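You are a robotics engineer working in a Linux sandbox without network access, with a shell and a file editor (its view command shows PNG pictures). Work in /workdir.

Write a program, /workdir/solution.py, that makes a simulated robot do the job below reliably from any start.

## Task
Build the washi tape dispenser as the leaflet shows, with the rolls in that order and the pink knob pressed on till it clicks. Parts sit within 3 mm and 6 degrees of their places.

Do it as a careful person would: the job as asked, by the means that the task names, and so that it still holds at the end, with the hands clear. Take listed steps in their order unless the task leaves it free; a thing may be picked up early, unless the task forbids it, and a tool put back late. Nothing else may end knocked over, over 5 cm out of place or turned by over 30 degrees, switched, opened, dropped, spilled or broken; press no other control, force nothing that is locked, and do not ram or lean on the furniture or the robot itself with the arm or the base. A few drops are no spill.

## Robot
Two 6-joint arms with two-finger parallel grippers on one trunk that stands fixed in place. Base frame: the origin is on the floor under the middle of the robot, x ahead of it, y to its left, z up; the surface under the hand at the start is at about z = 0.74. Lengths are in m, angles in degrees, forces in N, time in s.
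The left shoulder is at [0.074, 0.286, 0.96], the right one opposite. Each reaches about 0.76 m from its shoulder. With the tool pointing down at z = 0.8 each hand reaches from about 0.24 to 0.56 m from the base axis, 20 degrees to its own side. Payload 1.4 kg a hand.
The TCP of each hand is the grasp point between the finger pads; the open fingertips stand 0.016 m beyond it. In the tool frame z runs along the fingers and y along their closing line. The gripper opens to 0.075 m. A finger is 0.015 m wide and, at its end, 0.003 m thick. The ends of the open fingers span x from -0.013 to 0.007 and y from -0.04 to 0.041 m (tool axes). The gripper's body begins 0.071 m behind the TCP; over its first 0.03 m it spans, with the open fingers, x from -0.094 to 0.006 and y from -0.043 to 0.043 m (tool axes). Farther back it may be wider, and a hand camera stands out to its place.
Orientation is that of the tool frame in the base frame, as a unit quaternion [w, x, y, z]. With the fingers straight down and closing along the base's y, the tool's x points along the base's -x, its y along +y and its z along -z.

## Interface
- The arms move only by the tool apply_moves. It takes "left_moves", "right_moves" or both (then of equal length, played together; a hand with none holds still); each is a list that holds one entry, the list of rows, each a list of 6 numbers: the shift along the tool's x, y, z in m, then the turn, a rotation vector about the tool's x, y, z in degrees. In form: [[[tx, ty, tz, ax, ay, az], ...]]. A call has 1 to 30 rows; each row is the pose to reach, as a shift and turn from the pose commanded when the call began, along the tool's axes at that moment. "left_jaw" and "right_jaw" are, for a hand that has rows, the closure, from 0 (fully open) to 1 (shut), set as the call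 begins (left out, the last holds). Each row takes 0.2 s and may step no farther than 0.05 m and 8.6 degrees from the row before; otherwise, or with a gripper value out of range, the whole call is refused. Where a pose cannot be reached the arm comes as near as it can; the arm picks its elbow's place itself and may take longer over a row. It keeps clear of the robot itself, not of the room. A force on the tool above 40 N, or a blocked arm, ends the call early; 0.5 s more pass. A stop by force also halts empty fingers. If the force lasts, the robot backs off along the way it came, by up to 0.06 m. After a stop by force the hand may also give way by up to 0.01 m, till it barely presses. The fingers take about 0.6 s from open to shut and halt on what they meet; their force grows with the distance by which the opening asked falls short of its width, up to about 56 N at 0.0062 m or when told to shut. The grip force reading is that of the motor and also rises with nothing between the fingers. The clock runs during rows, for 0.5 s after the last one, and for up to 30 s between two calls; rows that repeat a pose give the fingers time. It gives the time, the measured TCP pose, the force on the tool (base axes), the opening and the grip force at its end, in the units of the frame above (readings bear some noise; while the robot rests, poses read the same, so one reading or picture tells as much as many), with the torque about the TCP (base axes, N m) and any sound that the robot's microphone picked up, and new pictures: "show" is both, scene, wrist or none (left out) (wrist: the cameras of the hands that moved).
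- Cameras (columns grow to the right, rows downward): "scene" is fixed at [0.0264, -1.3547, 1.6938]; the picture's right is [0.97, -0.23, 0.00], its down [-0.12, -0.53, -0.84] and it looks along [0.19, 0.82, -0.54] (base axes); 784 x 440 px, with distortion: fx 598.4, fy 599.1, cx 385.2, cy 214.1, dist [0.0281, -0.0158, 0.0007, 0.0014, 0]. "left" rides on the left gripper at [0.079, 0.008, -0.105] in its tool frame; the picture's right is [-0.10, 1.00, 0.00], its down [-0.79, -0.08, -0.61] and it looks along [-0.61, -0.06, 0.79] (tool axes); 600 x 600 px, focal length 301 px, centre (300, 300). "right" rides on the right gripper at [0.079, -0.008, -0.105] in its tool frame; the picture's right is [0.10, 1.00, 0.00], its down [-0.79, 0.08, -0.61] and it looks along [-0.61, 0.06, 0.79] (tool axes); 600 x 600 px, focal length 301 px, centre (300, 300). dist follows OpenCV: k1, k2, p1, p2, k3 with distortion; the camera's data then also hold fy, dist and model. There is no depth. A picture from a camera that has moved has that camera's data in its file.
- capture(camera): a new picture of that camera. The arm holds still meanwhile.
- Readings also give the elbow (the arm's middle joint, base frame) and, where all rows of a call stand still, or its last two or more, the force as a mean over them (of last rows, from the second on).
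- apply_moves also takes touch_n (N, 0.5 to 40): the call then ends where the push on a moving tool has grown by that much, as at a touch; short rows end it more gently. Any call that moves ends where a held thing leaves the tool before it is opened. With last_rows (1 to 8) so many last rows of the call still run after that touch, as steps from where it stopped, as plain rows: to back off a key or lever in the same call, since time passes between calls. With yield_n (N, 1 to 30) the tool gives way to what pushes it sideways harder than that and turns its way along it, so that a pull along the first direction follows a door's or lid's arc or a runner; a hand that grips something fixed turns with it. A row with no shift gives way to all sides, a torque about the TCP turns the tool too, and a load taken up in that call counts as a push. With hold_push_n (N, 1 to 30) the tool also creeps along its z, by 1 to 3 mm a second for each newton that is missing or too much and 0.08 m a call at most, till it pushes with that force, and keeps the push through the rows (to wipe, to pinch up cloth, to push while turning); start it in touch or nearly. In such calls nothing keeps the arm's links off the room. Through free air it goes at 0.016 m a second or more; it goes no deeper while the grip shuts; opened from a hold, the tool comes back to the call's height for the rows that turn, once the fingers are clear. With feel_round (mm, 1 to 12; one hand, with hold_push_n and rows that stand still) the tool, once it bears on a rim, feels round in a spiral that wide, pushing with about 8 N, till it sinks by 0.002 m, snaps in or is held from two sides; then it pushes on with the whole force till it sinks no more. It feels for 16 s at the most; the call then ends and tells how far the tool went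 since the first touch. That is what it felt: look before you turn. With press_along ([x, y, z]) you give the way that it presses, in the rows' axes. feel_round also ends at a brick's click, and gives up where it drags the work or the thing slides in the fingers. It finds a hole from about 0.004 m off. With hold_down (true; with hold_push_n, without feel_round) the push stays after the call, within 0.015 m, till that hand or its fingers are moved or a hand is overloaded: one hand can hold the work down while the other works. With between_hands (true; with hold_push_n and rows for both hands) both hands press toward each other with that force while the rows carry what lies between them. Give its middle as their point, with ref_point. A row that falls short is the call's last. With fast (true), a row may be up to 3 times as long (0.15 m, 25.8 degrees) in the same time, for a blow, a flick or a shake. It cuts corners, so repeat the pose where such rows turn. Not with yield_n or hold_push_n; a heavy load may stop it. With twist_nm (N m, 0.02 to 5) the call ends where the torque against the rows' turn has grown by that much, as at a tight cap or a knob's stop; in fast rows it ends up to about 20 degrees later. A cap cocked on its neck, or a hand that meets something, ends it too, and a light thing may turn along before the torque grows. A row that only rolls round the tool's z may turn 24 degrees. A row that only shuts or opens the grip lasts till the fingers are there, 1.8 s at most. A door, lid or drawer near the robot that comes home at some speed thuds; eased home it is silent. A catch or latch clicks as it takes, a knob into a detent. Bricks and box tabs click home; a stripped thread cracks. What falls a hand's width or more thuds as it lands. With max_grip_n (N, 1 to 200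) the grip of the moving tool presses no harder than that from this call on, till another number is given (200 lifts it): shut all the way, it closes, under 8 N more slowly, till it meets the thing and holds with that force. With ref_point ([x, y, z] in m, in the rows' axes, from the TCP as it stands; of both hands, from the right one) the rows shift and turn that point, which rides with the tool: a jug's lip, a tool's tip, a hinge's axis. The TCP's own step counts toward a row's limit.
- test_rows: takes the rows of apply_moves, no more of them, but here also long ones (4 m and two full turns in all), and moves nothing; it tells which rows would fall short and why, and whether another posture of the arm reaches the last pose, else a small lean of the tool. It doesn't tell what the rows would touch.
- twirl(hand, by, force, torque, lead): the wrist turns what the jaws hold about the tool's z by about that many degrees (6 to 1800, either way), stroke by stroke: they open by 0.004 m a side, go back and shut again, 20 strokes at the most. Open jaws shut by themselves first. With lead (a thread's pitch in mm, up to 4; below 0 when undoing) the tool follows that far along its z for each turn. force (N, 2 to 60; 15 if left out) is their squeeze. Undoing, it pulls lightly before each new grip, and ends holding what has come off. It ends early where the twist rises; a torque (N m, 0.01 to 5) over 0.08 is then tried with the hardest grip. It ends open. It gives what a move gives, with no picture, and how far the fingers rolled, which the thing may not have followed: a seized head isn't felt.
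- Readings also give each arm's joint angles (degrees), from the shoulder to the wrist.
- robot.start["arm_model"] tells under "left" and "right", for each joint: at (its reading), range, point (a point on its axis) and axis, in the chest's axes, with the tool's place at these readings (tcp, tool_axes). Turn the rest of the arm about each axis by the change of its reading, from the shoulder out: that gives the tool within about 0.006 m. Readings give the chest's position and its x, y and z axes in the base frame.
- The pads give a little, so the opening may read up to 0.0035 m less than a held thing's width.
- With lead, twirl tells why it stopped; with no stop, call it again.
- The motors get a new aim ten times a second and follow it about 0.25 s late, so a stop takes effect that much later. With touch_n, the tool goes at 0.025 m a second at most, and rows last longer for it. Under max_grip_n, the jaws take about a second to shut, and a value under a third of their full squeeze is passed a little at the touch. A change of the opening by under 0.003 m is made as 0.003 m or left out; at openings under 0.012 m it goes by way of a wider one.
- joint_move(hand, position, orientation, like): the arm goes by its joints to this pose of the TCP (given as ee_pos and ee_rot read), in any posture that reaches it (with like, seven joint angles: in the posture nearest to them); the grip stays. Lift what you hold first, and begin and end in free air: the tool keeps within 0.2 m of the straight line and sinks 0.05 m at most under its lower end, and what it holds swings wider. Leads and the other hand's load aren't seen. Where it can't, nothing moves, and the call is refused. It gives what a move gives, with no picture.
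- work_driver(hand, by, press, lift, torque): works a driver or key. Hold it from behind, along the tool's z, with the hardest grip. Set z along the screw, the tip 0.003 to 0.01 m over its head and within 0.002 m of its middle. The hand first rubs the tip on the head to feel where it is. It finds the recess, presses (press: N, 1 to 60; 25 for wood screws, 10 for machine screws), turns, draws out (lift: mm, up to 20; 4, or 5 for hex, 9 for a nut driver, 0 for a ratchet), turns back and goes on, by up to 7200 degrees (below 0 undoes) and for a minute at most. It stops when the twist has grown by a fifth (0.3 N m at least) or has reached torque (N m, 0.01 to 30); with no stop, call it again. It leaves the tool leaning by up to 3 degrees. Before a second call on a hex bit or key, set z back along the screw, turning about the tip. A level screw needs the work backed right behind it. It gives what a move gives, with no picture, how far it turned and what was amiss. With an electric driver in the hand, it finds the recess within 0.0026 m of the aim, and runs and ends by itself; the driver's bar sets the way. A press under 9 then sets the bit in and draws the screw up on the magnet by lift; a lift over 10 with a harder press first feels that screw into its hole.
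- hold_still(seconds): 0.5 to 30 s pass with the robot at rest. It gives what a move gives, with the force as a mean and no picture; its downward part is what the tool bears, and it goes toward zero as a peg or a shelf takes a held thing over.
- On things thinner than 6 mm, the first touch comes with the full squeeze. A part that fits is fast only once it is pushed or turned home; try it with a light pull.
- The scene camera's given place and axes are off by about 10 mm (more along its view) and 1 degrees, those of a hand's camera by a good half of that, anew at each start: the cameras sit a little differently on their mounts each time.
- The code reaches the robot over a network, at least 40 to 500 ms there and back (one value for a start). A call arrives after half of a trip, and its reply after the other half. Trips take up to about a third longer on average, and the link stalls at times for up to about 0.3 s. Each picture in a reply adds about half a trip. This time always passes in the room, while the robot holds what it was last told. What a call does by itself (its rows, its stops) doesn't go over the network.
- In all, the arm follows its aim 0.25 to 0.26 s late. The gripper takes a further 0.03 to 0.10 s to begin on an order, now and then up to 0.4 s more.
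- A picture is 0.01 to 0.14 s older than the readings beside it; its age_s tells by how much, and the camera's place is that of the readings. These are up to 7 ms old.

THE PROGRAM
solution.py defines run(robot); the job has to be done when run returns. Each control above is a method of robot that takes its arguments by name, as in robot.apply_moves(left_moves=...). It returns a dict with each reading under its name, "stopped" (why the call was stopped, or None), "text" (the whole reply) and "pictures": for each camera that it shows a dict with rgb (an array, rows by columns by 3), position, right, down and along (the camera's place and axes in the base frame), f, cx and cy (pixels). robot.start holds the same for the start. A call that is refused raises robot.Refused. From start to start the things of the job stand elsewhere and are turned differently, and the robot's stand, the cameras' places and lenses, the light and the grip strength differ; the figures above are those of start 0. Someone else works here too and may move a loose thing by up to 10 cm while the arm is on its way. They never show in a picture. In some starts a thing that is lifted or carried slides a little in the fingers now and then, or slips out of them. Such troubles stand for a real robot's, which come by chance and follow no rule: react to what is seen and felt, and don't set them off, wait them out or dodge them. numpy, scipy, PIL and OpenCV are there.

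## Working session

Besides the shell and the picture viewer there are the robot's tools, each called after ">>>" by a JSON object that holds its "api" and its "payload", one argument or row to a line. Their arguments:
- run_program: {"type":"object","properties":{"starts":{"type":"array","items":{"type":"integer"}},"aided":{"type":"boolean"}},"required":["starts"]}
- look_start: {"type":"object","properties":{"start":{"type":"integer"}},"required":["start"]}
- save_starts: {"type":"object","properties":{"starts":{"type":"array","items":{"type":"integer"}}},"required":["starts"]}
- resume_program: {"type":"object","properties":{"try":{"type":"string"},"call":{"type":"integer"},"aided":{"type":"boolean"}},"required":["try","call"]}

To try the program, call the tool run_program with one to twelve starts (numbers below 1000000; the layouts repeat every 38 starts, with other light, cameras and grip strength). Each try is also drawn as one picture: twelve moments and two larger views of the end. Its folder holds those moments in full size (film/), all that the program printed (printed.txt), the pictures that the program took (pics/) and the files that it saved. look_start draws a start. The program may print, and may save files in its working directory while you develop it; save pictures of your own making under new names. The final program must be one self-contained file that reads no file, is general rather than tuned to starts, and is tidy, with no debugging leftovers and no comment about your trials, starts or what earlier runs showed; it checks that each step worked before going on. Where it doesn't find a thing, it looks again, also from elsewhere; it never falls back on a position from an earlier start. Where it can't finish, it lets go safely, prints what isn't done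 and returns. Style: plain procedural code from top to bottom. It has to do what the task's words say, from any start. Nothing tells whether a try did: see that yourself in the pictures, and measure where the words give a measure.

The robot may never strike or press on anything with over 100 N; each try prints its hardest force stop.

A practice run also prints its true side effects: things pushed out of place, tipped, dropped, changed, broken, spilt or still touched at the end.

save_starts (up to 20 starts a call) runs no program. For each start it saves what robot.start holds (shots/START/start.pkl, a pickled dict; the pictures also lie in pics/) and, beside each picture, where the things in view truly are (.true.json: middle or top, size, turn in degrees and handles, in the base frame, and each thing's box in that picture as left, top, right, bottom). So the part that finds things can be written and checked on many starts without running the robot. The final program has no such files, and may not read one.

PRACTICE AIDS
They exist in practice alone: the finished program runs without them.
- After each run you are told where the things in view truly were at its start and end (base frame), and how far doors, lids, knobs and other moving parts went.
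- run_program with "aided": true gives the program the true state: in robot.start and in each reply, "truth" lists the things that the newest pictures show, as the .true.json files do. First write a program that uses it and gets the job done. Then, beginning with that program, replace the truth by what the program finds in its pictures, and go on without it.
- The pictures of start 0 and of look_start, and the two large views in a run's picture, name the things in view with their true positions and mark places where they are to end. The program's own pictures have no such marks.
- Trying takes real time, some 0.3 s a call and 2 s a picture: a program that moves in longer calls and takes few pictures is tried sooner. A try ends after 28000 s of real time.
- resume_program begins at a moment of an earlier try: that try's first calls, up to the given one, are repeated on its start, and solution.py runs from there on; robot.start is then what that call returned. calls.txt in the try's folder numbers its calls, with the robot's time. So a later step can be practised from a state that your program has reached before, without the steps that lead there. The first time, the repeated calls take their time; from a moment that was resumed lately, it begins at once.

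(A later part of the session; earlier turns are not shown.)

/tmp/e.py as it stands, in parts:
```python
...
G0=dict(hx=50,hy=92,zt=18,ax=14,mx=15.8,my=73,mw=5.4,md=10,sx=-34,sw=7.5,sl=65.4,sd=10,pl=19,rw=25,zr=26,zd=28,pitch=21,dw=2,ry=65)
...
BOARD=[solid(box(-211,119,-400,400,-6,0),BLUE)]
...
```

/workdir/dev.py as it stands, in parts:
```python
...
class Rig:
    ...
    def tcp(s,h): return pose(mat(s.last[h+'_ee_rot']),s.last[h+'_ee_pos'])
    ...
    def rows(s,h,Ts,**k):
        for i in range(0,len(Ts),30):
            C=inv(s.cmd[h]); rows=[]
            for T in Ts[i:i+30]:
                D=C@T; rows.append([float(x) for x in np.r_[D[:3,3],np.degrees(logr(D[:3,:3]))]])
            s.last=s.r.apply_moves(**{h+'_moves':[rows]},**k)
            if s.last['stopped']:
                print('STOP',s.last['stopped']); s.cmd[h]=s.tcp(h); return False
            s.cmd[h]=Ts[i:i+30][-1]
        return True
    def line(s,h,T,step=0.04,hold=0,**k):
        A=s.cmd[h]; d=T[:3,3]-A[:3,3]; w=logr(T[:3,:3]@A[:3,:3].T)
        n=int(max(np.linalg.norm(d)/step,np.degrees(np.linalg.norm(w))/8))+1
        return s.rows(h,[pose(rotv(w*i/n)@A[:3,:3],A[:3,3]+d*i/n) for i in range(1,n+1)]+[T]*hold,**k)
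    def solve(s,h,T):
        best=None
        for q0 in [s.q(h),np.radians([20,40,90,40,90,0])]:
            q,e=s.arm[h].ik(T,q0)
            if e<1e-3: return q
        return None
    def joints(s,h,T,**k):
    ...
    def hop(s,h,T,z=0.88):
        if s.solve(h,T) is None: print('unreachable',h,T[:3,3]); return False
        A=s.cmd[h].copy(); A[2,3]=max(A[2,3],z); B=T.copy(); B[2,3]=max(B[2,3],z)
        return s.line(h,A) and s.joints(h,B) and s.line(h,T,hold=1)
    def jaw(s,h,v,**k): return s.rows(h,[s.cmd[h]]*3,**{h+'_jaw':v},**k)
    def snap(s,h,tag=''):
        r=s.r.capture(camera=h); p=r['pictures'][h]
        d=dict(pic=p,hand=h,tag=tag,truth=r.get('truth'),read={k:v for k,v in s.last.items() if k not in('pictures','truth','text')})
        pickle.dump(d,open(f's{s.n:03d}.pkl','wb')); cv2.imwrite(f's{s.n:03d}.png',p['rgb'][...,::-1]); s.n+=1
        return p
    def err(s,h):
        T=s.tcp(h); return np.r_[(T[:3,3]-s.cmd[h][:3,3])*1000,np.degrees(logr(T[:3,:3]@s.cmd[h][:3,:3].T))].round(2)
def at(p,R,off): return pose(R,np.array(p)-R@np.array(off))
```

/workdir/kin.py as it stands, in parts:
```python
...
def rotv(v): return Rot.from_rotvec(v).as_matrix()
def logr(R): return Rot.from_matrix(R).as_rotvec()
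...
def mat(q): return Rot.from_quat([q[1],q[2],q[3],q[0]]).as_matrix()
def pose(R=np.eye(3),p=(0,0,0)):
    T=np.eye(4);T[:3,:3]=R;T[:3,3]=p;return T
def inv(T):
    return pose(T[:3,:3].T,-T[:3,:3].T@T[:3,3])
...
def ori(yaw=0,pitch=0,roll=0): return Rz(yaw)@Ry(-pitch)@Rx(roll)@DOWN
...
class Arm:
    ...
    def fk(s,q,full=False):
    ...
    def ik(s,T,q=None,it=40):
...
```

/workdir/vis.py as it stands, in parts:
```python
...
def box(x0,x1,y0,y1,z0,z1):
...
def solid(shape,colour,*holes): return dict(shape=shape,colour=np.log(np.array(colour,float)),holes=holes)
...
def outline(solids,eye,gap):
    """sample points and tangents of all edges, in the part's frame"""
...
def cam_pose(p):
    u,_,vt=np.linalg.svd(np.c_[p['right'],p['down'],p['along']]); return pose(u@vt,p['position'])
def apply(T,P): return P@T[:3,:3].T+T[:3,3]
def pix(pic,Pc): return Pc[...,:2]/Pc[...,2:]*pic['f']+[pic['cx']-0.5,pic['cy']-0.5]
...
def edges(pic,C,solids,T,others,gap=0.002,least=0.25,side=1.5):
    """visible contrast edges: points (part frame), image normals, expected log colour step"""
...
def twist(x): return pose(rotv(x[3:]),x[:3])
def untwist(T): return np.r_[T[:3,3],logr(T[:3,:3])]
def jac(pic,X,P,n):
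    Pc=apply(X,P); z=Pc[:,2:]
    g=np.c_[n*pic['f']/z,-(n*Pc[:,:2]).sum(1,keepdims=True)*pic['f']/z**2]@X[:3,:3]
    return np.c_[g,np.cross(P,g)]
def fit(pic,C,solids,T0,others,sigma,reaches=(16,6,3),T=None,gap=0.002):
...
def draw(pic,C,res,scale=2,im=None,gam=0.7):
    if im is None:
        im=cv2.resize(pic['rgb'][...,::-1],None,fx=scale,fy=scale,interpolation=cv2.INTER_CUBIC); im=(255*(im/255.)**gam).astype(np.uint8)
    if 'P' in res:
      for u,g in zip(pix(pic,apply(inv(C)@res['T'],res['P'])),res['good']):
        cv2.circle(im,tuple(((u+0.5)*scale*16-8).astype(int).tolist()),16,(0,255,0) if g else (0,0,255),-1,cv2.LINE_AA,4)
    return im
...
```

View /workdir/v/m.jpg

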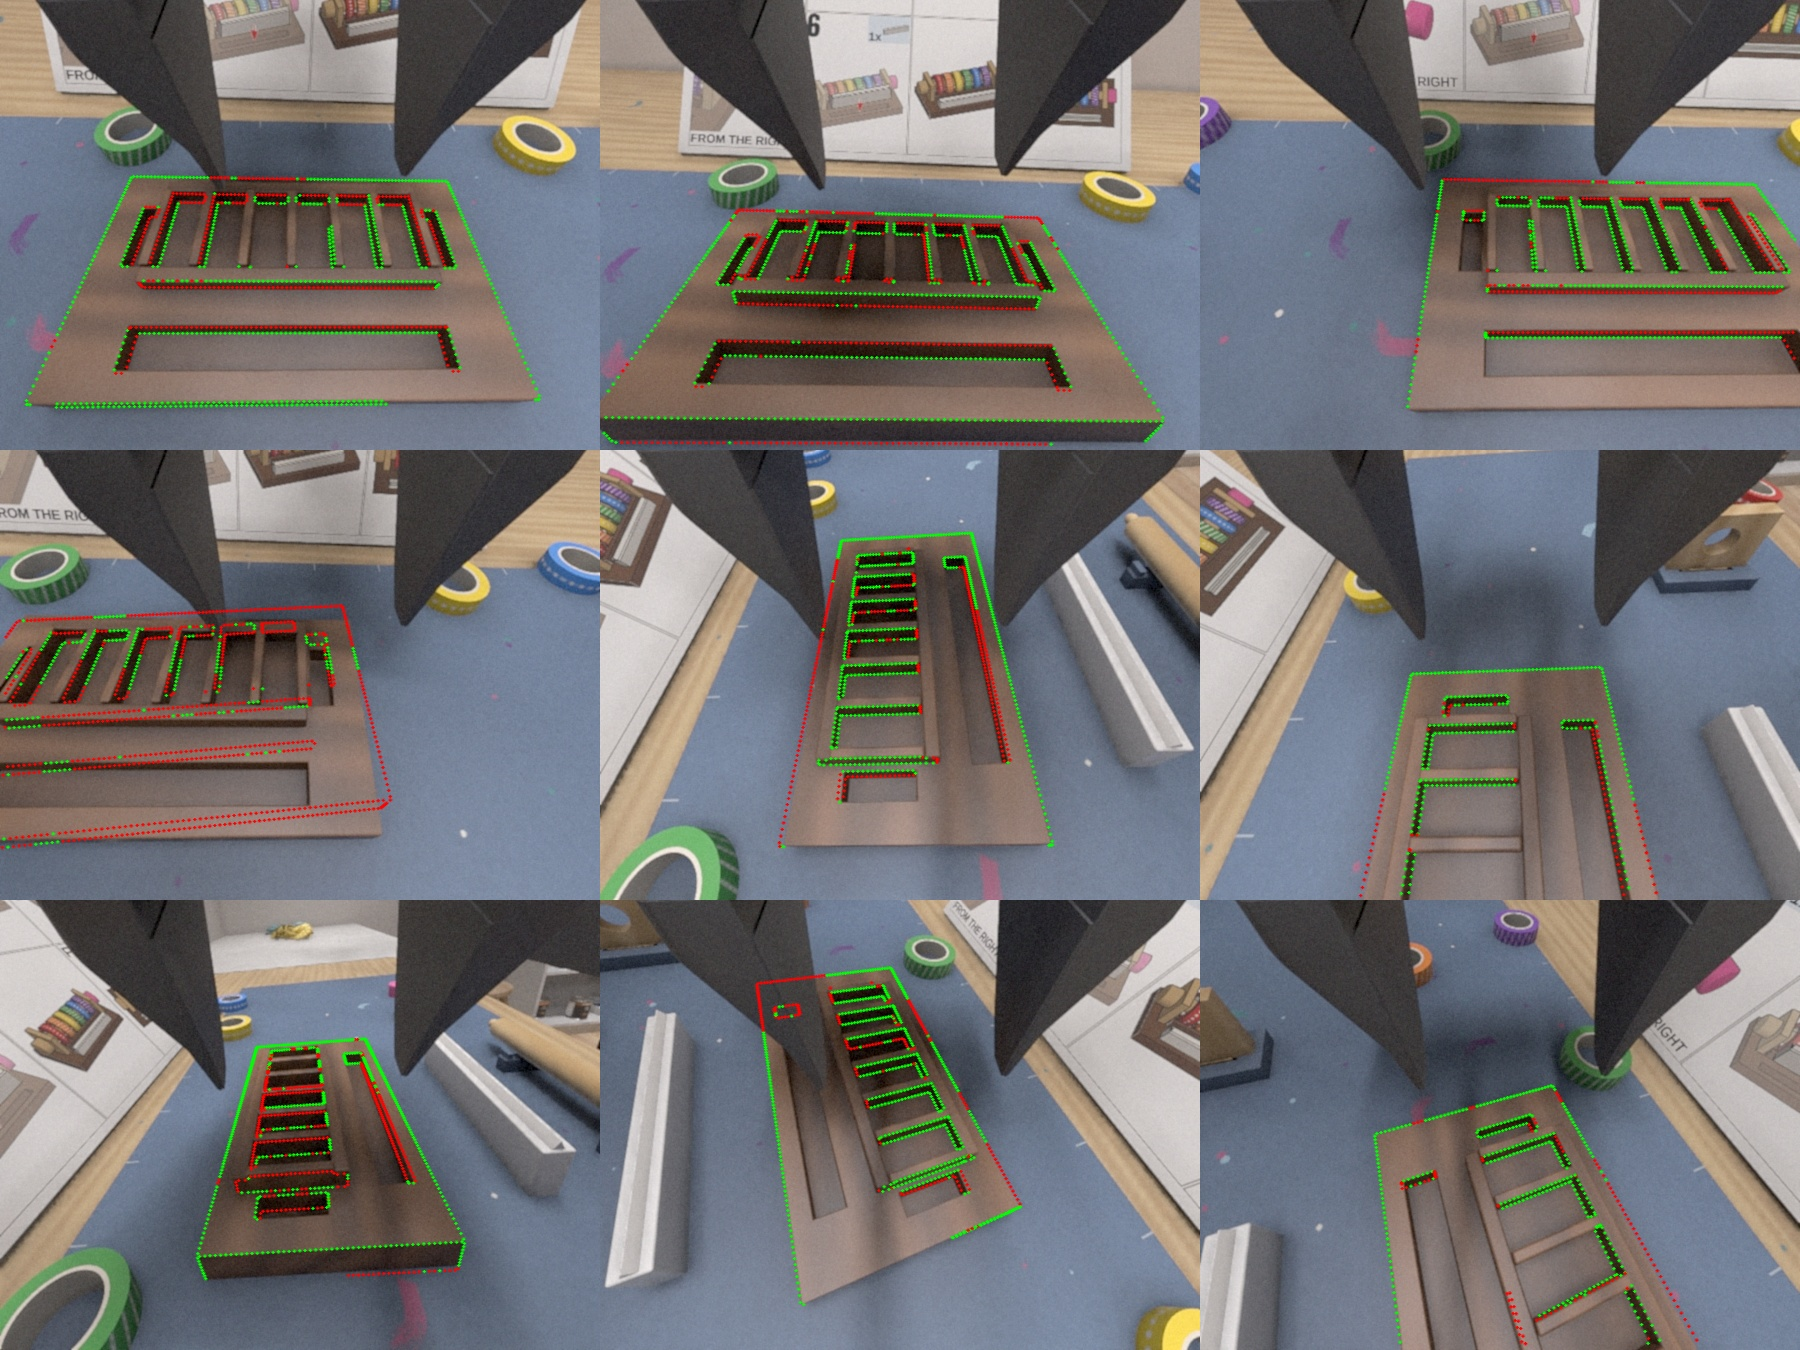

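```bash
cd /workdir; cat > ba.py <<'E'
exec(open('/workdir/dev.py').read())
from vis import *
from scipy.spatial import cKDTree
def geomfit(model,g,free,views,sigma,iters=4,reaches=(6,3),gap=0.00151,verbose=True):
    """views: dict(pic,C,T,T0,others)"""
    g=dict(g)
    for it in range(iters):
        A=np.eye(len(free))*0.3; b=np.zeros(len(free)); sh=[]
        for v in views:
            pic,C=v['pic'],v['C']; sg=v.get('sigma',sigma)
            m=(lambda g:model(g,v)) if model.__code__.co_argcount==2 else model
            r=fit(pic,C,m(g),v.get('T0',v['T']),v['others'],sg,reaches,T=v['T'],gap=gap); v['r']=r
            if 'P' not in r: continue
            X=inv(C)@r['T']; eye=inv(X)[:3,3]; v['T']=r['T']; sh.append((round(r['share'],2),round(r['rms'],2)))
            P0=outline(m(g),eye,gap)[0]; dd,idx=cKDTree(P0).query(r['P'])
            Jp=jac(pic,X,r['P'],r['nn']); Jg=[]
            for k in free:
                g2=dict(g); g2[k]+=1e-5; P1=outline(m(g2),eye,gap)[0]
                Jg.append((Jp[:,:3]*(P1-P0)[idx]).sum(1)/1e-5 if len(P1)==len(P0) else 0*dd)
            Jg=np.array(Jg).T; e=((r['at']-pix(pic,apply(X,r['P'])))*r['nn']).sum(1); w=(r['w']>0)/(1+(e/1.5)**2)
            H=Jp.T@(Jp*w[:,None])+np.diag(1/np.array(sg)**2); K=Jg.T@(Jp*w[:,None])
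            A+=Jg.T@(Jg*w[:,None])-K@np.linalg.solve(H,K.T); b+=Jg.T@(w*e)-K@np.linalg.solve(H,Jp.T@(w*e))
        d=np.linalg.solve(A,b)
        for k,x in zip(free,d): g[k]+=x
    if verbose:
        print(sh); print({k:(round(float(g[k]),2),round(float(s),2)) for k,s in zip(free,np.sqrt(np.diag(np.linalg.inv(A))))})
    return g
E
cat > /tmp/f.py <<'E'
exec(open('/workdir/ba.py').read())
from e import *
B=pose(p=[0.426,0.13,0.746]); cams=pickle.load(open('/tmp/cams.pkl','rb')); views=[]
for k in [0,1,2,4,5,6,7,8,9,11]:
    p=pickle.load(open(f'runs/004_start5/s{k:03d}.pkl','rb'))['pic']
    views.append(dict(pic=p,C=cams[k],T=B,others=[(BOARD,B)]))
g=geomfit(base,G0,[k for k in G0 if k not in('hx','hy')],views,[.01]*3+[.1]*3,7)
cv2.imwrite('v/m.jpg',np.hstack([draw(v['pic'],v['C'],v['r'],2)[::-1,::-1][300:,100:1100] for v in views[1:6:4]]))
E
python3 /tmp/f.py
```

```text
[(np.float64(0.97), 0.34), (np.float64(0.91), 0.36), (np.float64(0.99), 0.32), (np.float64(0.95), 0.34), (np.float64(1.0), 0.25), (np.float64(0.94), 0.37), (np.float64(0.81), 0.41), (np.float64(0.97), 0.31), (np.float64(0.73), 0.34), (np.float64(0.95), 0.31)]
{'zt': (15.63, 0.07), 'ax': (14.16, 0.02), 'mx': (15.42, 0.05), 'my': (73.07, 0.03), 'mw': (5.27, 0.03), 'md': (11.93, 0.12), 'sx': (-33.1, 0.02), 'sw': (7.37, 0.02), 'sl': (65.46, 0.04), 'sd': (11.92, 0.07), 'pl': (19.76, 0.02), 'rw': (25.89, 0.03), 'zr': (24.77, 0.08), 'zd': (27.05, 0.08), 'pitch': (21.05, 0.01), 'dw': (1.95, 0.01), 'ry': (64.68, 0.06)}
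```

View /workdir/v/m.jpg

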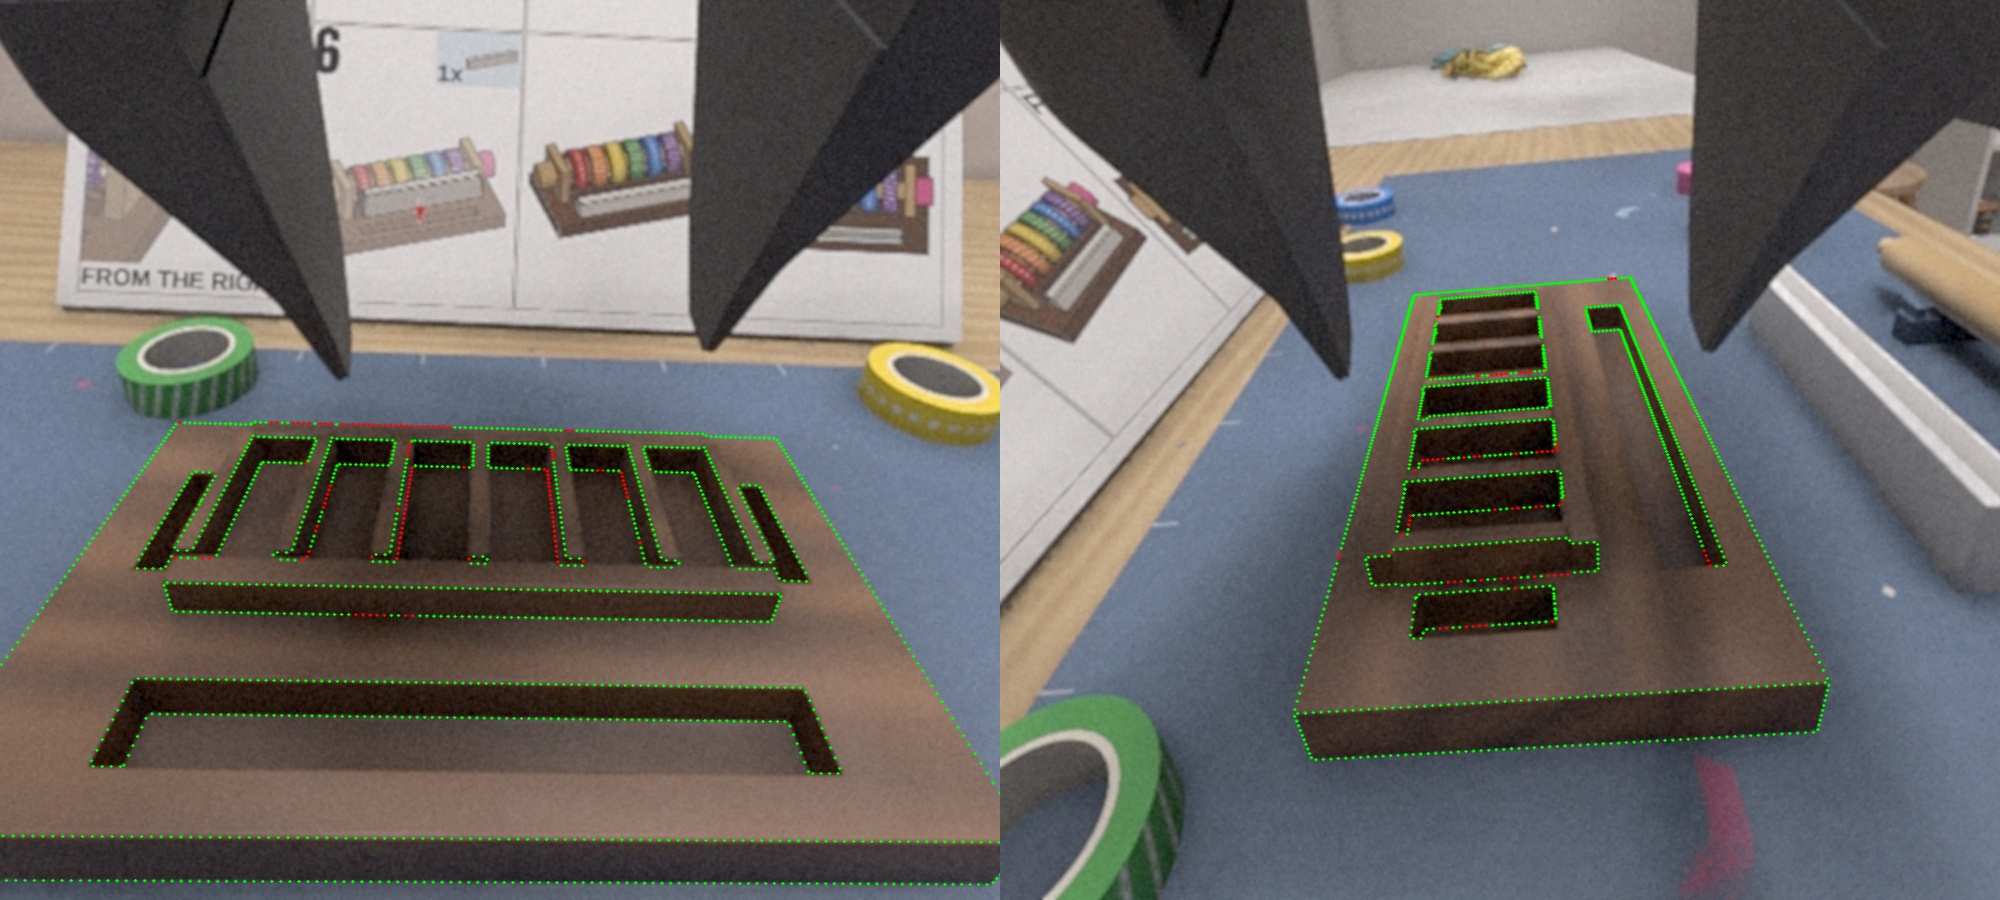

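```bash
cd /workdir; cat > parts.py <<'E'
from vis import *
WAL=(115,80,62); BLUE=(68,82,105); WOOD=(185,145,95)
BASE=[solid(box(-50,50,-92,92,0,15.8),WAL,box(-40.4,-25.7,-65.4,65.4,3.8,15.8),*[box(-1.3,29.5,s*73-5.35,s*73+5.35,3.8,15.8) for s in (1,-1)])]
BASE+=[solid(box(14.1+a,14.1+b,-64.8,64.8,15.8,25),WAL) for a,b in ((19.8,25.8),(-25.8,-19.8))]
BASE+=[solid(box(-5.7,33.9,k*21-2,k*21+2,15.8,27.3),WAL) for k in range(-3,4)]
BOARD=[solid(box(-211,119,-400,400,-6,0),BLUE)]
def coarse(p,C,solids,T,others,R=48,rolls=(-8,-4,0,4,8)):
    img=cv2.GaussianBlur(p['rgb'].astype(np.float32),(0,0),2.5); L=np.log(img+8); gx=cv2.Sobel(L,-1,1,0)/8; gy=cv2.Sobel(L,-1,0,1)/8
    P,n,D=edges(p,C,solids,T,others,0.005); Dn=D/np.linalg.norm(D,axis=1,keepdims=True); best=(-9,None)
    S=np.stack(np.meshgrid(*[np.arange(-R,R+1,3)]*2),-1).reshape(-1,1,2)
    for a in rolls:
        X=inv(C)@T; X[:3,:3]=rotv(np.radians(a)*X[:3,3]/np.linalg.norm(X[:3,3]))@X[:3,:3]
        u=np.clip(pix(p,apply(X,P))+S,0,599).astype(int)
        s=np.clip(((gx[u[...,1],u[...,0]]*n[:,:1]+gy[u[...,1],u[...,0]]*n[:,1:])*Dn).sum(2),0,0.06).mean(1)
        k=s.argmax()
        if s[k]>best[0]: X[:2,3]+=S[k,0]*X[2,3]/p['f']; best=(s[k],C@X)
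    return best[1]
E
cat > cal.py <<'E'
exec(open('/workdir/ba.py').read())
from parts import *
import glob
from scipy.optimize import least_squares
def load(run,start):
    st=pickle.load(open(f'shots/{start}/start.pkl','rb')); arms={h:Arm(st,h) for h in('left','right')}; V=[]
    for f in sorted(glob.glob(f'runs/{run}/s*.pkl')):
        d=pickle.load(open(f,'rb')); h=d['hand']; r=d['read']; d['f']=f
        d['C0']=cam_pose(d['pic']); d['tcp']=pose(mat(r[h+'_ee_rot']),r[h+'_ee_pos'])
        d['q']=np.radians(np.array(r[h+'_joint angles'])[J]); d['arm']=arms[h]
        V.append(d)
    for h in arms:
        W=[v for v in V if v['hand']==h]
        if not W: continue
        M=[inv(v['tcp'])@v['C0'] for v in W]; M0=M[0]@twist(np.mean([untwist(inv(M[0])@m) for m in M],0))
        for v in W: v['M']=M0; v['q']=v['arm'].ik(v['C0']@inv(M0),v['q'])[0]
    return V
MASS=[(1,0.5,1.5),(2,0.5,1.0),(3,0.5,0.4),(4,0.5,0.4)]
def grav(v):
    T,Jm,P=v['arm'].fk(v['q'],True); A=Jm[3:].T
    pts=[(1,(P[1]+P[2])/2,1.4),(2,(P[2]+P[3])/2,1.0),(3,(P[3]+P[4])/2,0.45),(4,P[5],0.4),(5,T[:3,3]+T[:3,:3]@[-0.04,0,-0.09],0.7)]
    return np.array([sum(np.cross(c-P[j],[0,0,-9.81*m])@A[j] for k,c,m in pts if k>=j) for j in range(6)])
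def model(v,x):
    if 'tau' not in v: v['tau']=grav(v)
    return pose(rotv(x[21:24]),x[18:21])@v['arm'].fk(v['q']+x[:6]+x[12:18]*v['tau']+x[24:30]*np.sin(v['q'])+x[30:36]*np.cos(v['q']))@v['M']@twist(x[6:12])
def calib(V,sig,show=True):
    sig=np.array(sig,float)
    def res(x): return np.concatenate([untwist(inv(model(v,x*sig))@v['Ct'])/([0.001]*3+[0.005]*3) for v in V]+[x])
    x=least_squares(res,np.zeros(len(sig)),method='lm').x*sig
    E=np.array([np.r_[((v['Ct']@inv(v['M']))[:3,3]-(model(v,x)@inv(v['M']))[:3,3])*1000,np.degrees(logr(v['Ct'][:3,:3]@model(v,x)[:3,:3].T))] for v in V])
    if show: print('dq',np.degrees(x[:6]).round(2),'mount',(x[6:12]*([1000]*3+[57.3]*3)).round(1),'k',np.degrees(x[12:18]).round(2),'base',(x[18:24]*([1000]*3+[57.3]*3)).round(1),np.degrees(x[24:]).round(1),'\n   rms',E.std(0).round(2))
    return x,E
def SIG(k=0,b=0,h=0): return [0.05]*6+[0.005]*3+[0.015]*3+[k or 1e-9]*6+[b or 1e-9]*6+[h or 1e-9]*12
def measure(V,B,x=None):
    for v in V:
        C=v['C0'] if x is None else model(v,x); p=v['pic']
        T=coarse(p,C,BASE,B,[(BOARD,B)]) if x is None else B
        r=fit(p,C,BASE,B,[(BOARD,T)],[.02]*3+[.1]*3,(16,10,6,3,3),T=T); v['r']=r; v['Ct']=B@inv(r['T'])@C
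    print([round(float(v['r']['share']),2) for v in V])
    return [v for v in V if v['r']['share']>0.7]
if __name__=='__main__':
    B=pose(p=[0.426,0.13,0.746]); V=load('004_start5',5)[:14]
    G=measure(V,B); x,E=calib(G,SIG())
    G=measure(V,B,x)
    for s in (SIG(),SIG(0.01),SIG(0.01,0.01),SIG(0.01,0.01,0.02)): x,E=calib(G,s)
    print(calib(G,SIG(0.01))[1].round(2))
E
python3 cal.py
```

```text
[0.97, 0.92, 0.99, 0.98, 0.95, 1.0, 0.69, 0.8, 0.96, 0.73, 0.93, 0.95, 0.28, 0.36]
dq [ 0.38 -4.39  6.46 -6.86  0.02  4.84] mount [ 6.3 -5.2 12.7 -0.6  0.2 -0.9] k [ 0. -0.  0.  0.  0.  0.] base [ 0.  0.  0.  0. -0. -0.] [0. 0. 0. 0. 0. 0. 0. 0. 0. 0. 0. 0.] 
   rms [3.31 6.61 2.26 0.19 0.28 0.11]
[0.97, 0.88, 0.99, 0.98, 0.95, 1.0, 0.88, 0.83, 0.96, 0.98, 0.93, 0.95, 0.31, 0.35]
dq [ 0.63 -3.89  6.65 -7.65  0.12  5.06] mount [ 6.3 -1.2 10.1 -0.5  0.2 -0.9] k [ 0.  0. -0.  0.  0.  0.] base [ 0.  0.  0. -0. -0.  0.] [ 0.  0.  0.  0.  0.  0.  0.  0.  0.  0.  0. -0.] 
   rms [3.53 2.13 2.15 0.17 0.3  0.11]
dq [ 0.6  -6.67  0.34 -6.8   0.1   5.07] mount [ 6.  -3.4 13.9 -0.8  0.2 -0.9] k [ 0.    0.21  1.31 -0.53  0.95 -0.  ] base [ 0. -0.  0. -0.  0. -0.] [ 0.  0.  0.  0.  0.  0. -0.  0.  0.  0.  0. -0.] 
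   rms [2.   1.76 0.92 0.32 0.48 0.11]
dq [-0.3   0.08 -0.34 -4.04 -0.52  4.18] mount [ 5.1 -4.3 13.2 -0.6  0.1 -0.8] k [ 0.    0.05 -0.13  0.44  0.28  0.  ] base [-9.5  5.9 -0.9  0.3 -0.7  0.2] [ 0.  0.  0.  0.  0.  0. -0.  0.  0.  0.  0.  0.] 
   rms [0.36 0.71 0.14 0.13 0.24 0.11]
dq [-0.42  0.55 -0.56 -2.9  -0.31  4.18] mount [ 5.  -2.7 12.3 -0.6  0.1 -0.8] k [ 0.    0.02 -0.17  0.11  0.09  0.  ] base [-10.1   4.6  -4.2   0.2  -0.8   0.2] [-0.6 -0.  -0.3 -1.  -0.2  0.   0.4  0.1  0.4  0.3  0.7 -0.1] 
   rms [0.37 0.51 0.17 0.11 0.2  0.11]
dq [ 0.6  -6.67  0.34 -6.8   0.1   5.07] mount [ 6.  -3.4 13.9 -0.8  0.2 -0.9] k [ 0.    0.21  1.31 -0.53  0.95 -0.  ] base [ 0. -0.  0. -0.  0. -0.] [ 0.  0.  0.  0.  0.  0. -0.  0.  0.  0.  0. -0.] 
   rms [2.   1.76 0.92 0.32 0.48 0.11]
[[-1.79  0.69  0.37 -0.12 -0.53 -0.04]
 [ 2.5  -1.81  1.73  0.43  0.61  0.03]
 [-0.93  2.13  0.23 -0.13 -0.54 -0.03]
 [-4.63  0.4   0.11 -0.32 -0.74 -0.13]
 [-0.79 -1.29 -1.16  0.39  0.09 -0.03]
 [-2.45 -1.89 -0.66  0.04 -0.22  0.07]
 [ 2.17  2.98  1.    0.29 -0.1   0.11]
 [ 1.41  0.19 -0.1  -0.34  0.11  0.07]
 [ 1.05  3.2  -0.06 -0.53  0.58 -0.03]
 [-1.98  0.58 -0.1  -0.02 -0.81  0.18]
 [-0.03  0.73  0.17 -0.28 -0.25 -0.14]
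 [ 0.34 -2.17 -2.03  0.43  0.53  0.25]]
```

```bash
cd /workdir; python3 - <<'E'
s=open('dev.py').read()
s=s.replace("""            s.cmd[h]=Ts[i:i+30][-1]
""","""            s.cmd[h]=Ts[i:i+30][-1]
            extra=[l for l in s.last['text'].split('\\n') if not l.startswith(('left_','right_','chest','clock'))]
            if extra: print('TEXT',extra)
            if abs(s.err(h)[:3]).max()>9 and not k.get('keep'): print('resync',s.err(h)); s.cmd[h]=s.tcp(h)
""")
open('dev.py','w').write(s)
E
cat > solution.py <<'E'
exec(open('/workdir/dev.py').read())
def run(robot):
    g=Rig(robot); rng=np.random.default_rng(1)
    T={}
    for t in robot.start['truth']: T.setdefault(t['name'],[]).append(np.array(t['centre']))
    B=T['dispenser base'][0]
    home={h:pose(ori(0,0),[0.27,s*0.42,0.97]) for h,s in(('left',1),('right',-1))}
    for h in home: g.joints(h,home[h])
    for h,s in(('left',1),('right',-1)):
        n=0
        while n<24:
            R=ori(rng.uniform(-110,70)*s,rng.uniform(-15,45),rng.uniform(-25,25)); d=rng.uniform(0.05,0.2)
            P=at(B+[0,rng.uniform(-0.04,0.04),0],R,[0.03-0.25*(d-0.04),rng.uniform(-0.3,0.3)*d,d])
            cam=P[:3,3]+P[:3,:3]@[0.079,0,-0.105]
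            if g.solve(h,P) is None or P[2,3]<0.82 or cam[2]<0.87 or P[0,3]>0.58: continue
            A=P.copy(); A[:3,3]+=[*rng.uniform(-0.02,0.02,2),0.0]
            if g.solve(h,A) is None: continue
            g.hop(h,A,0.86); g.line(h,P,hold=1); g.snap(h,'base'); n+=1
        for name,views in [('patterned roll',[(0,0),(-50,20),(0,40)]),('end knob',[(0,0),(-50,20),(0,40)])]:
            for yaw,pitch in views:
                p=sorted(T[name],key=lambda c:np.hypot(c[0]-0.45,c[1]-0.3*s))[0]+[0,0,0.012]
                if p[1]*s>0 and g.hop(h,at(p,ori(yaw*s,pitch),[0.015,0,0.03])): g.snap(h,name)
        g.hop(h,home[h])
        g.joints(h,pose(ori(0,40),[0.52,B[1]+s*0.05,0.95]))
        for v in (0,0.25,0.5,0.75,1):
            g.jaw(h,v); g.jaw(h,v); g.snap(h,'jaw'); print(g.last[h+'_gripper_width'])
        g.jaw(h,0)
        g.joints(h,home[h])
    g.joints('left',pose(ori(-90,70),[0.38,0.17,1.0]))
    for yaw,pitch in [(0,0),(60,0),(90,0),(90,45),(-30,0),(20,30)]:
        if g.joints('right',pose(ori(yaw,pitch),[0.38,-0.06,0.90])): g.snap('left','other')
E
```

```text
(no output)
```

>>> {"api": "run_program", "payload": {
  "starts": [2,12],
  "aided": true
}}

```text
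start 2: the program ran to its end; ended at 368 s after 321 calls; force stops 1, the hardest at 40 N; side effects: none; picture: runs/005_start2/film.png
truly, at the start (base frame, m): dispenser cheek middle [0.34, 0.25, 0.773], turned -90.0 degrees; dispenser cheek middle [0.34, -0.09, 0.773], turned -90.0 degrees; patterned roll middle [0.561, -0.058, 0.753], turned 104.0 degrees; patterned roll middle [0.257, 0.302, 0.752], turned -168.0 degrees; patterned roll middle [0.43, -0.076, 0.753], turned 86.0 degrees; patterned roll middle [0.463, 0.445, 0.753], turned 80.0 degrees; patterned roll middle [0.577, 0.204, 0.753], turned 180.0 degrees; patterned roll middle [0.541, 0.404, 0.753], turned 176.0 degrees; dowel middle [0.313, 0.081, 0.767], turned 0.0 degrees; tear bar middle [0.375, 0.08, 0.762], turned -90.0 degrees; end knob middle [0.57, -0.213, 0.755], turned 129.0 degrees; taping board middle [0.43, 0.08, 0.751], turned -90.0 degrees; dispenser base middle [0.476, 0.08, 0.76], turned -90.0 degrees
truly, at the end (base frame, m): dispenser cheek middle [0.34, 0.25, 0.773], turned -90.0 degrees; dispenser cheek middle [0.34, -0.09, 0.773], turned -90.0 degrees; patterned roll middle [0.561, -0.058, 0.753], turned 104.0 degrees; patterned roll middle [0.257, 0.302, 0.752], turned -168.0 degrees; patterned roll middle [0.43, -0.076, 0.753], turned 86.0 degrees; patterned roll middle [0.463, 0.445, 0.753], turned 81.0 degrees; patterned roll middle [0.577, 0.204, 0.753], turned 180.0 degrees; patterned roll middle [0.541, 0.404, 0.753], turned 176.0 degrees; dowel middle [0.313, 0.081, 0.767], turned 0.0 degrees; tear bar middle [0.375, 0.08, 0.762], turned -90.0 degrees; end knob middle [0.57, -0.213, 0.755], turned 130.0 degrees; taping board middle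 [0.43, 0.08, 0.751], turned -90.0 degrees; dispenser base middle [0.476, 0.08, 0.76], turned -90.0 degrees; tape dispenser leaflet middle [0.756, 0.001, 0.873], turned -92.0 degrees
nts allow a turn about the tool's z of: [150.0, -90.0]", 'stops so far: 4, the hardest at 40 N']
TEXT ["right joints allow a turn about the tool's z of: [150.0, -90.0]", 'stops so far: 4, the hardest at 40 N']
TEXT ["right joints allow a turn about the tool's z of: [80.0, -150.0]", 'stops so far: 4, the hardest at 40 N']
TEXT ["right joints allow a turn about the tool's z of: [80.0, -150.0]", 'stops so far: 4, the hardest at 40 N']
TEXT ["right joints allow a turn about the tool's z of: [80.0, -150.0]", 'stops so far: 4, the hardest at 40 N']
0.075
TEXT ["right joints allow a turn about the tool's z of: [80.0, -150.0]", 'stops so far: 4, the hardest at 40 N']
TEXT ["right joints allow a turn about the tool's z of: [80.0, -150.0]", 'stops so far: 4, the hardest at 40 N']
0.056
TEXT ["right joints allow a turn about the tool's z of: [80.0, -150.0]", 'stops so far: 4, the hardest at 40 N']
TEXT ["right joints allow a turn about the tool's z of: [80.0, -150.0]", 'stops so far: 4, the hardest at 40 N']
0.0379
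TEXT ["right joints allow a turn about the tool's z of: [80.0, -150.0]", 'stops so far: 4, the hardest at 40 N']
TEXT ["right joints allow a turn about the tool's z of: [80.0, -150.0]", 'stops so far: 4, the hardest at 40 N']
0.019
TEXT ["right joints allow a turn about the tool's z of: [80.0, -150.0]", 'stops so far: 4, the hardest at 40 N']
TEXT ["right joints allow a turn about the tool's z of: [80.0, -150.0]", 'stops so far: 4, the hardest at 40 N']
0.0
TEXT ["right joints allow a turn about the tool's z of: [80.0, -150.0]", 'stops so far: 4, the hardest at 40 N']
TEXT ["right joints allow a turn about the tool's z of: [150.0, -90.0]", 'stops so far: 4, the hardest at 40 N']
TEXT ["left joints allow a turn about the tool's z of: [20.0, -220.0]", 'stops so far: 4, the hardest at 40 N']
TEXT ["right joints allow a turn about the tool's z of: [80.0, -160.0]", 'stops so far: 4, the hardest at 40 N']
TEXT ["right joints allow a turn about the tool's z of: [140.0, -100.0]", 'stops so far: 4, the hardest at 40 N']
TEXT ["right joints allow a turn about the tool's z of: [170.0, -70.0]", 'stops so far: 4, the hardest at 40 N']
TEXT ["right joints allow a turn about the tool's z of: [180.0, -60.0]", 'stops so far: 4, the hardest at 40 N']
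TEXT ["right joints allow a turn about the tool's z of: [50.0, -190.0]", 'stops so far: 4, the hardest at 40 N']
TEXT ["right joints allow a turn about the tool's z of: [100.0, -140.0]", 'stops so far: 4, the hardest at 40 N']

start 12: the program ran to its end; ended at 428 s after 322 calls; force stops 0; side effects: none; picture: runs/005_start12/film.png
truly, at the start (base frame, m): dispenser cheek middle [0.34, 0.15, 0.773], turned -90.0 degrees; dispenser cheek middle [0.34, -0.19, 0.773], turned -90.0 degrees; patterned roll middle [0.539, -0.193, 0.753], turned -154.0 degrees; patterned roll middle [0.274, 0.221, 0.753], turned 13.0 degrees; patterned roll middle [0.479, -0.265, 0.753], turned 158.0 degrees; patterned roll middle [0.507, 0.229, 0.753], turned 122.0 degrees; patterned roll middle [0.4, -0.359, 0.753], turned -177.0 degrees; patterned roll middle [0.375, 0.032, 0.753], turned -76.0 degrees; dowel middle [0.313, -0.019, 0.767], turned 0.0 degrees; tear bar middle [0.304, 0.108, 0.762], turned -9.0 degrees; end knob middle [0.587, -0.089, 0.755], turned 26.0 degrees; taping board middle [0.43, -0.02, 0.751], turned -90.0 degrees; dispenser base middle [0.476, -0.02, 0.76], turned -90.0 degrees
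truly, at the end (base frame, m): dispenser cheek middle [0.34, 0.15, 0.773], turned -90.0 degrees; dispenser cheek middle [0.34, -0.19, 0.773], turned -90.0 degrees; patterned roll middle [0.539, -0.193, 0.753], turned -154.0 degrees; patterned roll middle [0.274, 0.221, 0.753], turned 13.0 degrees; patterned roll middle [0.479, -0.265, 0.753], turned 158.0 degrees; patterned roll middle [0.507, 0.229, 0.753], turned 122.0 degrees; patterned roll middle [0.4, -0.359, 0.753], turned -177.0 degrees; patterned roll middle [0.375, 0.032, 0.753], turned -76.0 degrees; dowel middle [0.313, -0.019, 0.767], turned 0.0 degrees; tear bar middle [0.304, 0.108, 0.762], turned -9.0 degrees; end knob middle [0.587, -0.089, 0.755], turned 26.0 degrees; taping board middle [0.43, -0.02, 0.751], turned -90.0 degrees; dispenser base middle [0.476, -0.02, 0.76], turned -90.0 degrees; tape dispenser leaflet middle [0.75, 0.039, 0.873], turned -91.0 degrees
out the tool's z of: [110.0, -120.0]"]
TEXT ["right joints allow a turn about the tool's z of: [110.0, -120.0]"]
TEXT ["right joints allow a turn about the tool's z of: [170.0, -70.0]"]
TEXT ["right joints allow a turn about the tool's z of: [170.0, -70.0]"]
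TEXT ["right joints allow a turn about the tool's z of: [170.0, -70.0]"]
TEXT ["right joints allow a turn about the tool's z of: [110.0, -120.0]"]
TEXT ["right joints allow a turn about the tool's z of: [110.0, -120.0]"]
unreachable right [ 0.602 -0.089  0.797]
unreachable right [ 0.5895 -0.0861  0.8003]
TEXT ["right joints allow a turn about the tool's z of: [110.0, -120.0]"]
TEXT ["right joints allow a turn about the tool's z of: [100.0, -140.0]"]
TEXT ["right joints allow a turn about the tool's z of: [100.0, -140.0]"]
TEXT ["right joints allow a turn about the tool's z of: [100.0, -140.0]"]
TEXT ["right joints allow a turn about the tool's z of: [150.0, -90.0]"]
TEXT ["right joints allow a turn about the tool's z of: [150.0, -90.0]"]
TEXT ["right joints allow a turn about the tool's z of: [90.0, -140.0]"]
TEXT ["right joints allow a turn about the tool's z of: [90.0, -140.0]"]
TEXT ["right joints allow a turn about the tool's z of: [90.0, -140.0]"]
0.0751
TEXT ["right joints allow a turn about the tool's z of: [90.0, -140.0]"]
TEXT ["right joints allow a turn about the tool's z of: [90.0, -140.0]"]
0.0559
TEXT ["right joints allow a turn about the tool's z of: [90.0, -140.0]"]
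TEXT ["right joints allow a turn about the tool's z of: [90.0, -140.0]"]
0.0381
TEXT ["right joints allow a turn about the tool's z of: [90.0, -140.0]"]
TEXT ["right joints allow a turn about the tool's z of: [90.0, -140.0]"]
0.0189
TEXT ["right joints allow a turn about the tool's z of: [90.0, -140.0]"]
TEXT ["right joints allow a turn about the tool's z of: [90.0, -140.0]"]
0.0
TEXT ["right joints allow a turn about the tool's z of: [90.0, -140.0]"]
TEXT ["right joints allow a turn about the tool's z of: [150.0, -90.0]"]
TEXT ["left joints allow a turn about the tool's z of: [20.0, -220.0]"]
TEXT ["right joints allow a turn about the tool's z of: [80.0, -160.0]"]
TEXT ["right joints allow a turn about the tool's z of: [140.0, -100.0]"]
TEXT ["right joints allow a turn about the tool's z of: [170.0, -70.0]"]
TEXT ["right joints allow a turn about the tool's z of: [180.0, -60.0]"]
TEXT ["right joints allow a turn about the tool's z of: [50.0, -190.0]"]
TEXT ["right joints allow a turn about the tool's z of: [100.0, -140.0]"]
```

```bash
cd /workdir; cat runs/005_start2/printed.txt runs/005_start12/printed.txt | sed -E 's/"(left|right) joints allow[^"]*",? ?//' | grep -v "TEXT \[\]" | grep -v "TEXT \['stops so far" | cut -c1-400 | head -30
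cat > /tmp/g.py <<'E'
exec(open('/workdir/cal.py').read().split("if __name__")[0])
out={}
for run,st,b in (('005_start2',2,(0.476,0.08)),('005_start12',12,(0.476,-0.02))):
  B=pose(p=[*b,0.746]); A=load(run,st)
  for h in('left','right'):
    V=[v for v in A if v['hand']==h and v['tag']=='base']
    G=measure(V,B); x,E=calib(G,SIG(0,0.01),False)
    G=measure(V,B,x); print(run,h,len(G))
    for s in (SIG(),SIG(0.01),SIG(0,0.01),SIG(0.01,0.01),SIG(0.01,0.01,0.02)): x,E=calib(G,s)
    out[run,h]=[{k:v[k] for k in('q','Ct','M','f','C0','tcp','read','hand')}|dict(H=v['r']['H']) for v in G]
pickle.dump(out,open('/tmp/cal.pkl','wb'))
E
python3 /tmp/g.py | sed 's/\[ *-*0\. .*\] *$//' | cut -c1-220
```

```text
unreachable left [0.556 0.404 0.795]
0.075
0.056
0.0379
0.019
0.0
unreachable right [0.4562 0.1005 0.86  ]
TEXT ["right hand out of reach, approached as far as the arm can: row 1 (row 1: the arm can't take that pose from this posture; short by 0.01 m and 0.0 degrees)", ]
resync [ 13.26  15.81 -27.2    3.72  -2.94  -0.11]
resync [ -9.6  -16.63  15.83  -3.89   2.44  -0.18]
resync [ -6.1   -6.13 -13.87  -2.11   1.91   0.04]
resync [ 3.15  8.89 29.33  3.62 -2.64  0.24]
resync [-3.8  -4.5  -9.9  -1.47  1.34  0.09]
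resync [ 8.15  9.13 13.65  1.74 -1.79 -0.07]
resync [-3.79 -5.36 -9.1  -1.15  0.83 -0.18]
STOP stopped in row 2 (right hand): the arm was blocked; the commanded pose is now the measured one
resync [ 1.15  1.68 13.29  1.2  -1.2   0.05]
resync [-22.3  -18.9  -47.3   -5.56   6.48   0.  ]
STOP stopped in row 1 (right hand): the arm was blocked; the commanded pose is now the measured one
STOP stopped in row 6 (right hand): the force on the tool passed its limit at 40 N (the readings are from after the stop); the commanded pose is now the measured one
TEXT ["right hand out of reach, approached as far as the arm can: row 2 (row 2: the arm can't take that pose from this posture; short by 0.035 m and 0.0 degrees)", 'stops so far: 3, the hardest at 40 N']
resync [  1.4    0.3  -54.3    0.65  -0.63  -0.09]
STOP stopped in row 1 (right hand): the arm was blocked; the commanded pose is now the measured one
resync [ 2.6   3.   12.84  0.67 -1.15  0.23]
unreachable right [ 0.585 -0.213  0.797]
0.075
0.056
0.0379
0.019
0.0
[0.98, 0.98, 0.98, 0.92, 0.93, 0.65, 0.99, 0.89, 0.99, 0.99, 0.99, 0.91, 0.98, 0.92, 0.99, 0.99, 0.96, 0.93, 0.94, 0.94, 1.0, 1.0, 0.98, 0.99]
[0.98, 0.98, 1.0, 0.92, 0.94, 0.91, 0.99, 0.91, 0.99, 0.99, 0.99, 0.92, 0.98, 0.93, 0.99, 0.99, 0.97, 0.93, 0.94, 0.96, 1.0, 1.0, 0.99, 0.99]
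005_start2 left 24
dq [-1.68  1.66 -2.74  4.38 -0.57  2.42] mount [-5.2 -0.4  8.4  0.1 -0.4 -0.2] k 
   rms [2.36 2.94 1.53 0.28 0.33 0.13]
dq [-1.66  2.85 -1.91  4.11 -0.56  2.44] mount [-5.1 -0.7  8.3  0.1 -0.3 -0.1] k 
   rms [1.56 2.3  0.54 0.44 0.43 0.15]
dq [-0.81  0.21  0.84  2.65 -0.69  3.36] mount [-5.6  0.4  6.4  0.1 -0.   0.1] k 
   rms [0.73 1.08 0.36 0.1  0.17 0.13]
dq [-0.81 -0.14  0.52  2.92 -0.68  3.38] mount [-5.6  0.2  6.6  0.1 -0.   0.1] k 
   rms [0.67 1.04 0.29 0.1  0.16 0.13]
dq [-0.15  0.42  0.47  2.73 -1.08  3.38] mount [-5.7  0.4  6.5  0.1 -0.   0.1] k 
   rms [0.65 0.99 0.31 0.11 0.15 0.12]
[0.86, 0.93, 1.0, 0.9, 0.87, 0.18, 0.73, 0.99, 0.67, 1.0, 0.88, 0.77, 0.91, 0.94, 0.21, 0.7, 0.26, 0.66, 0.91, 0.83, 0.84, 0.63, 0.83, 0.99]
[0.92, 1.0, 1.0, 0.94, 0.97, 0.22, 0.26, 0.17, 0.97, 1.0, 0.93, 0.99, 0.92, 0.98, 0.25, 0.73, 0.2, 0.98, 0.96, 1.0, 0.92, 0.96, 0.87, 0.99]
005_start2 right 19
dq [-1.23  2.88 -4.06  5.37 -0.08 -7.58] mount [-3.  -4.6  0.9  0.1  0.6 -0.2] k 
   rms [2.01 2.13 1.83 0.28 0.33 0.17]
dq [-1.23  4.67 -3.62  5.03 -0.09 -7.59] mount [-2.9 -4.9  0.8  0.   0.6 -0.2] k 
   rms [1.66 1.85 0.89 0.32 0.35 0.15]
dq [-0.54  0.98 -1.55  4.51 -0.42 -6.77] mount [-2.4 -5.7 -0.6 -0.1  0.4 -0.3] k 
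   rms [1.4  1.31 0.74 0.2  0.23 0.14]
dq [-0.59  2.08  0.1   4.17 -0.41 -6.79] mount [-2.4 -6.4 -0.  -0.2  0.4 -0.3] k 
   rms [1.38 1.23 0.6  0.18 0.24 0.12]
dq [-1.49  1.19 -0.25  3.34 -0.27 -6.83] mount [-2.4 -7.   0.7 -0.2  0.4 -0.3] k 
   rms [1.22 1.11 0.61 0.2  0.26 0.1 ]
[0.98, 0.92, 0.94, 0.93, 0.98, 0.66, 0.9, 0.86, 0.86, 0.98, 0.92, 0.9, 0.89, 0.8, 0.82, 0.94, 0.95, 0.89, 0.91, 0.65, 0.91, 0.92, 0.9, 0.6]
[0.99, 1.0, 0.99, 1.0, 0.99, 0.82, 1.0, 0.95, 0.92, 0.99, 1.0, 0.98, 0.96, 0.99, 1.0, 1.0, 0.99, 1.0, 0.99, 0.94, 0.98, 1.0, 0.98, 0.9]
005_start12 left 24
dq [ 0.26 -0.75  1.41 -1.54  0.39  0.37] mount [ -4.4   1.9 -10.6   0.4   0.4   0.6] k 
   rms [1.03 1.12 1.17 0.07 0.26 0.14]
dq [ 0.24 -2.02  1.2  -1.46  0.34  0.36] mount [-4.5  0.9 -9.8  0.3  0.4  0.6] k 
   rms [0.94 1.09 0.38 0.12 0.27 0.13]
dq [ 0.18 -0.11  0.71 -1.92  0.21  0.23] mount [-4.5 -0.1 -8.6  0.4  0.3  0.6] k 
   rms [0.97 0.9  0.27 0.09 0.21 0.14]
dq [ 0.09  0.    0.16 -1.86  0.19  0.21] mount [-4.4 -0.3 -8.3  0.3  0.3  0.6] k 
   rms [0.93 0.89 0.28 0.08 0.2  0.13]
dq [-0.03  0.48 -0.33 -1.52 -0.52  0.12] mount [-4.4 -1.1 -7.7  0.4  0.3  0.6] k 
   rms [0.92 0.82 0.27 0.08 0.18 0.12]
[0.58, 0.81, 0.66, 0.69, 0.66, 0.84, 0.68, 0.87, 0.85, 0.68, 0.66, 0.81, 0.99, 0.73, 0.9, 0.78, 0.67, 0.68, 0.82, 0.71, 0.5, 0.81, 0.75, 0.8]
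[0.98, 0.99, 0.99, 0.89, 0.66, 0.99, 0.99, 0.97, 0.98, 0.62, 0.64, 0.98, 0.99, 0.99, 1.0, 0.63, 0.6, 0.99, 0.98, 0.63, 0.66, 0.92, 0.99, 0.95]
005_start12 right 17
dq [-1.53  0.95 -0.93  1.93 -1.64  5.05] mount [  6.5   0.1 -15.1  -0.6   0.3   0.3] k 
   rms [0.88 1.27 0.88 0.27 0.33 0.2 ]
dq [-1.54  0.58 -0.39  1.84 -1.68  5.01] mount [  6.4  -0.9 -14.1  -0.6   0.3   0.3] k 
   rms [0.86 1.28 0.83 0.23 0.23 0.18]
dq [-0.61  0.43  0.14  0.63 -1.89  5.85] mount [  6.9  -1.9 -13.5  -0.6   0.1   0.2] k 
   rms [0.71 0.87 0.49 0.14 0.32 0.16]
dq [-0.71  1.07 -0.79  0.6  -2.02  5.82] mount [  6.8  -2.6 -12.6  -0.6   0.1   0.2] k 
   rms [0.69 0.87 0.43 0.14 0.2  0.14]
dq [-1.57  0.74 -1.14  1.08 -2.22  5.77] mount [  6.8  -3.2 -11.9  -0.7   0.1   0.2] k 
   rms [0.68 0.77 0.36 0.17 0.19 0.11]
```

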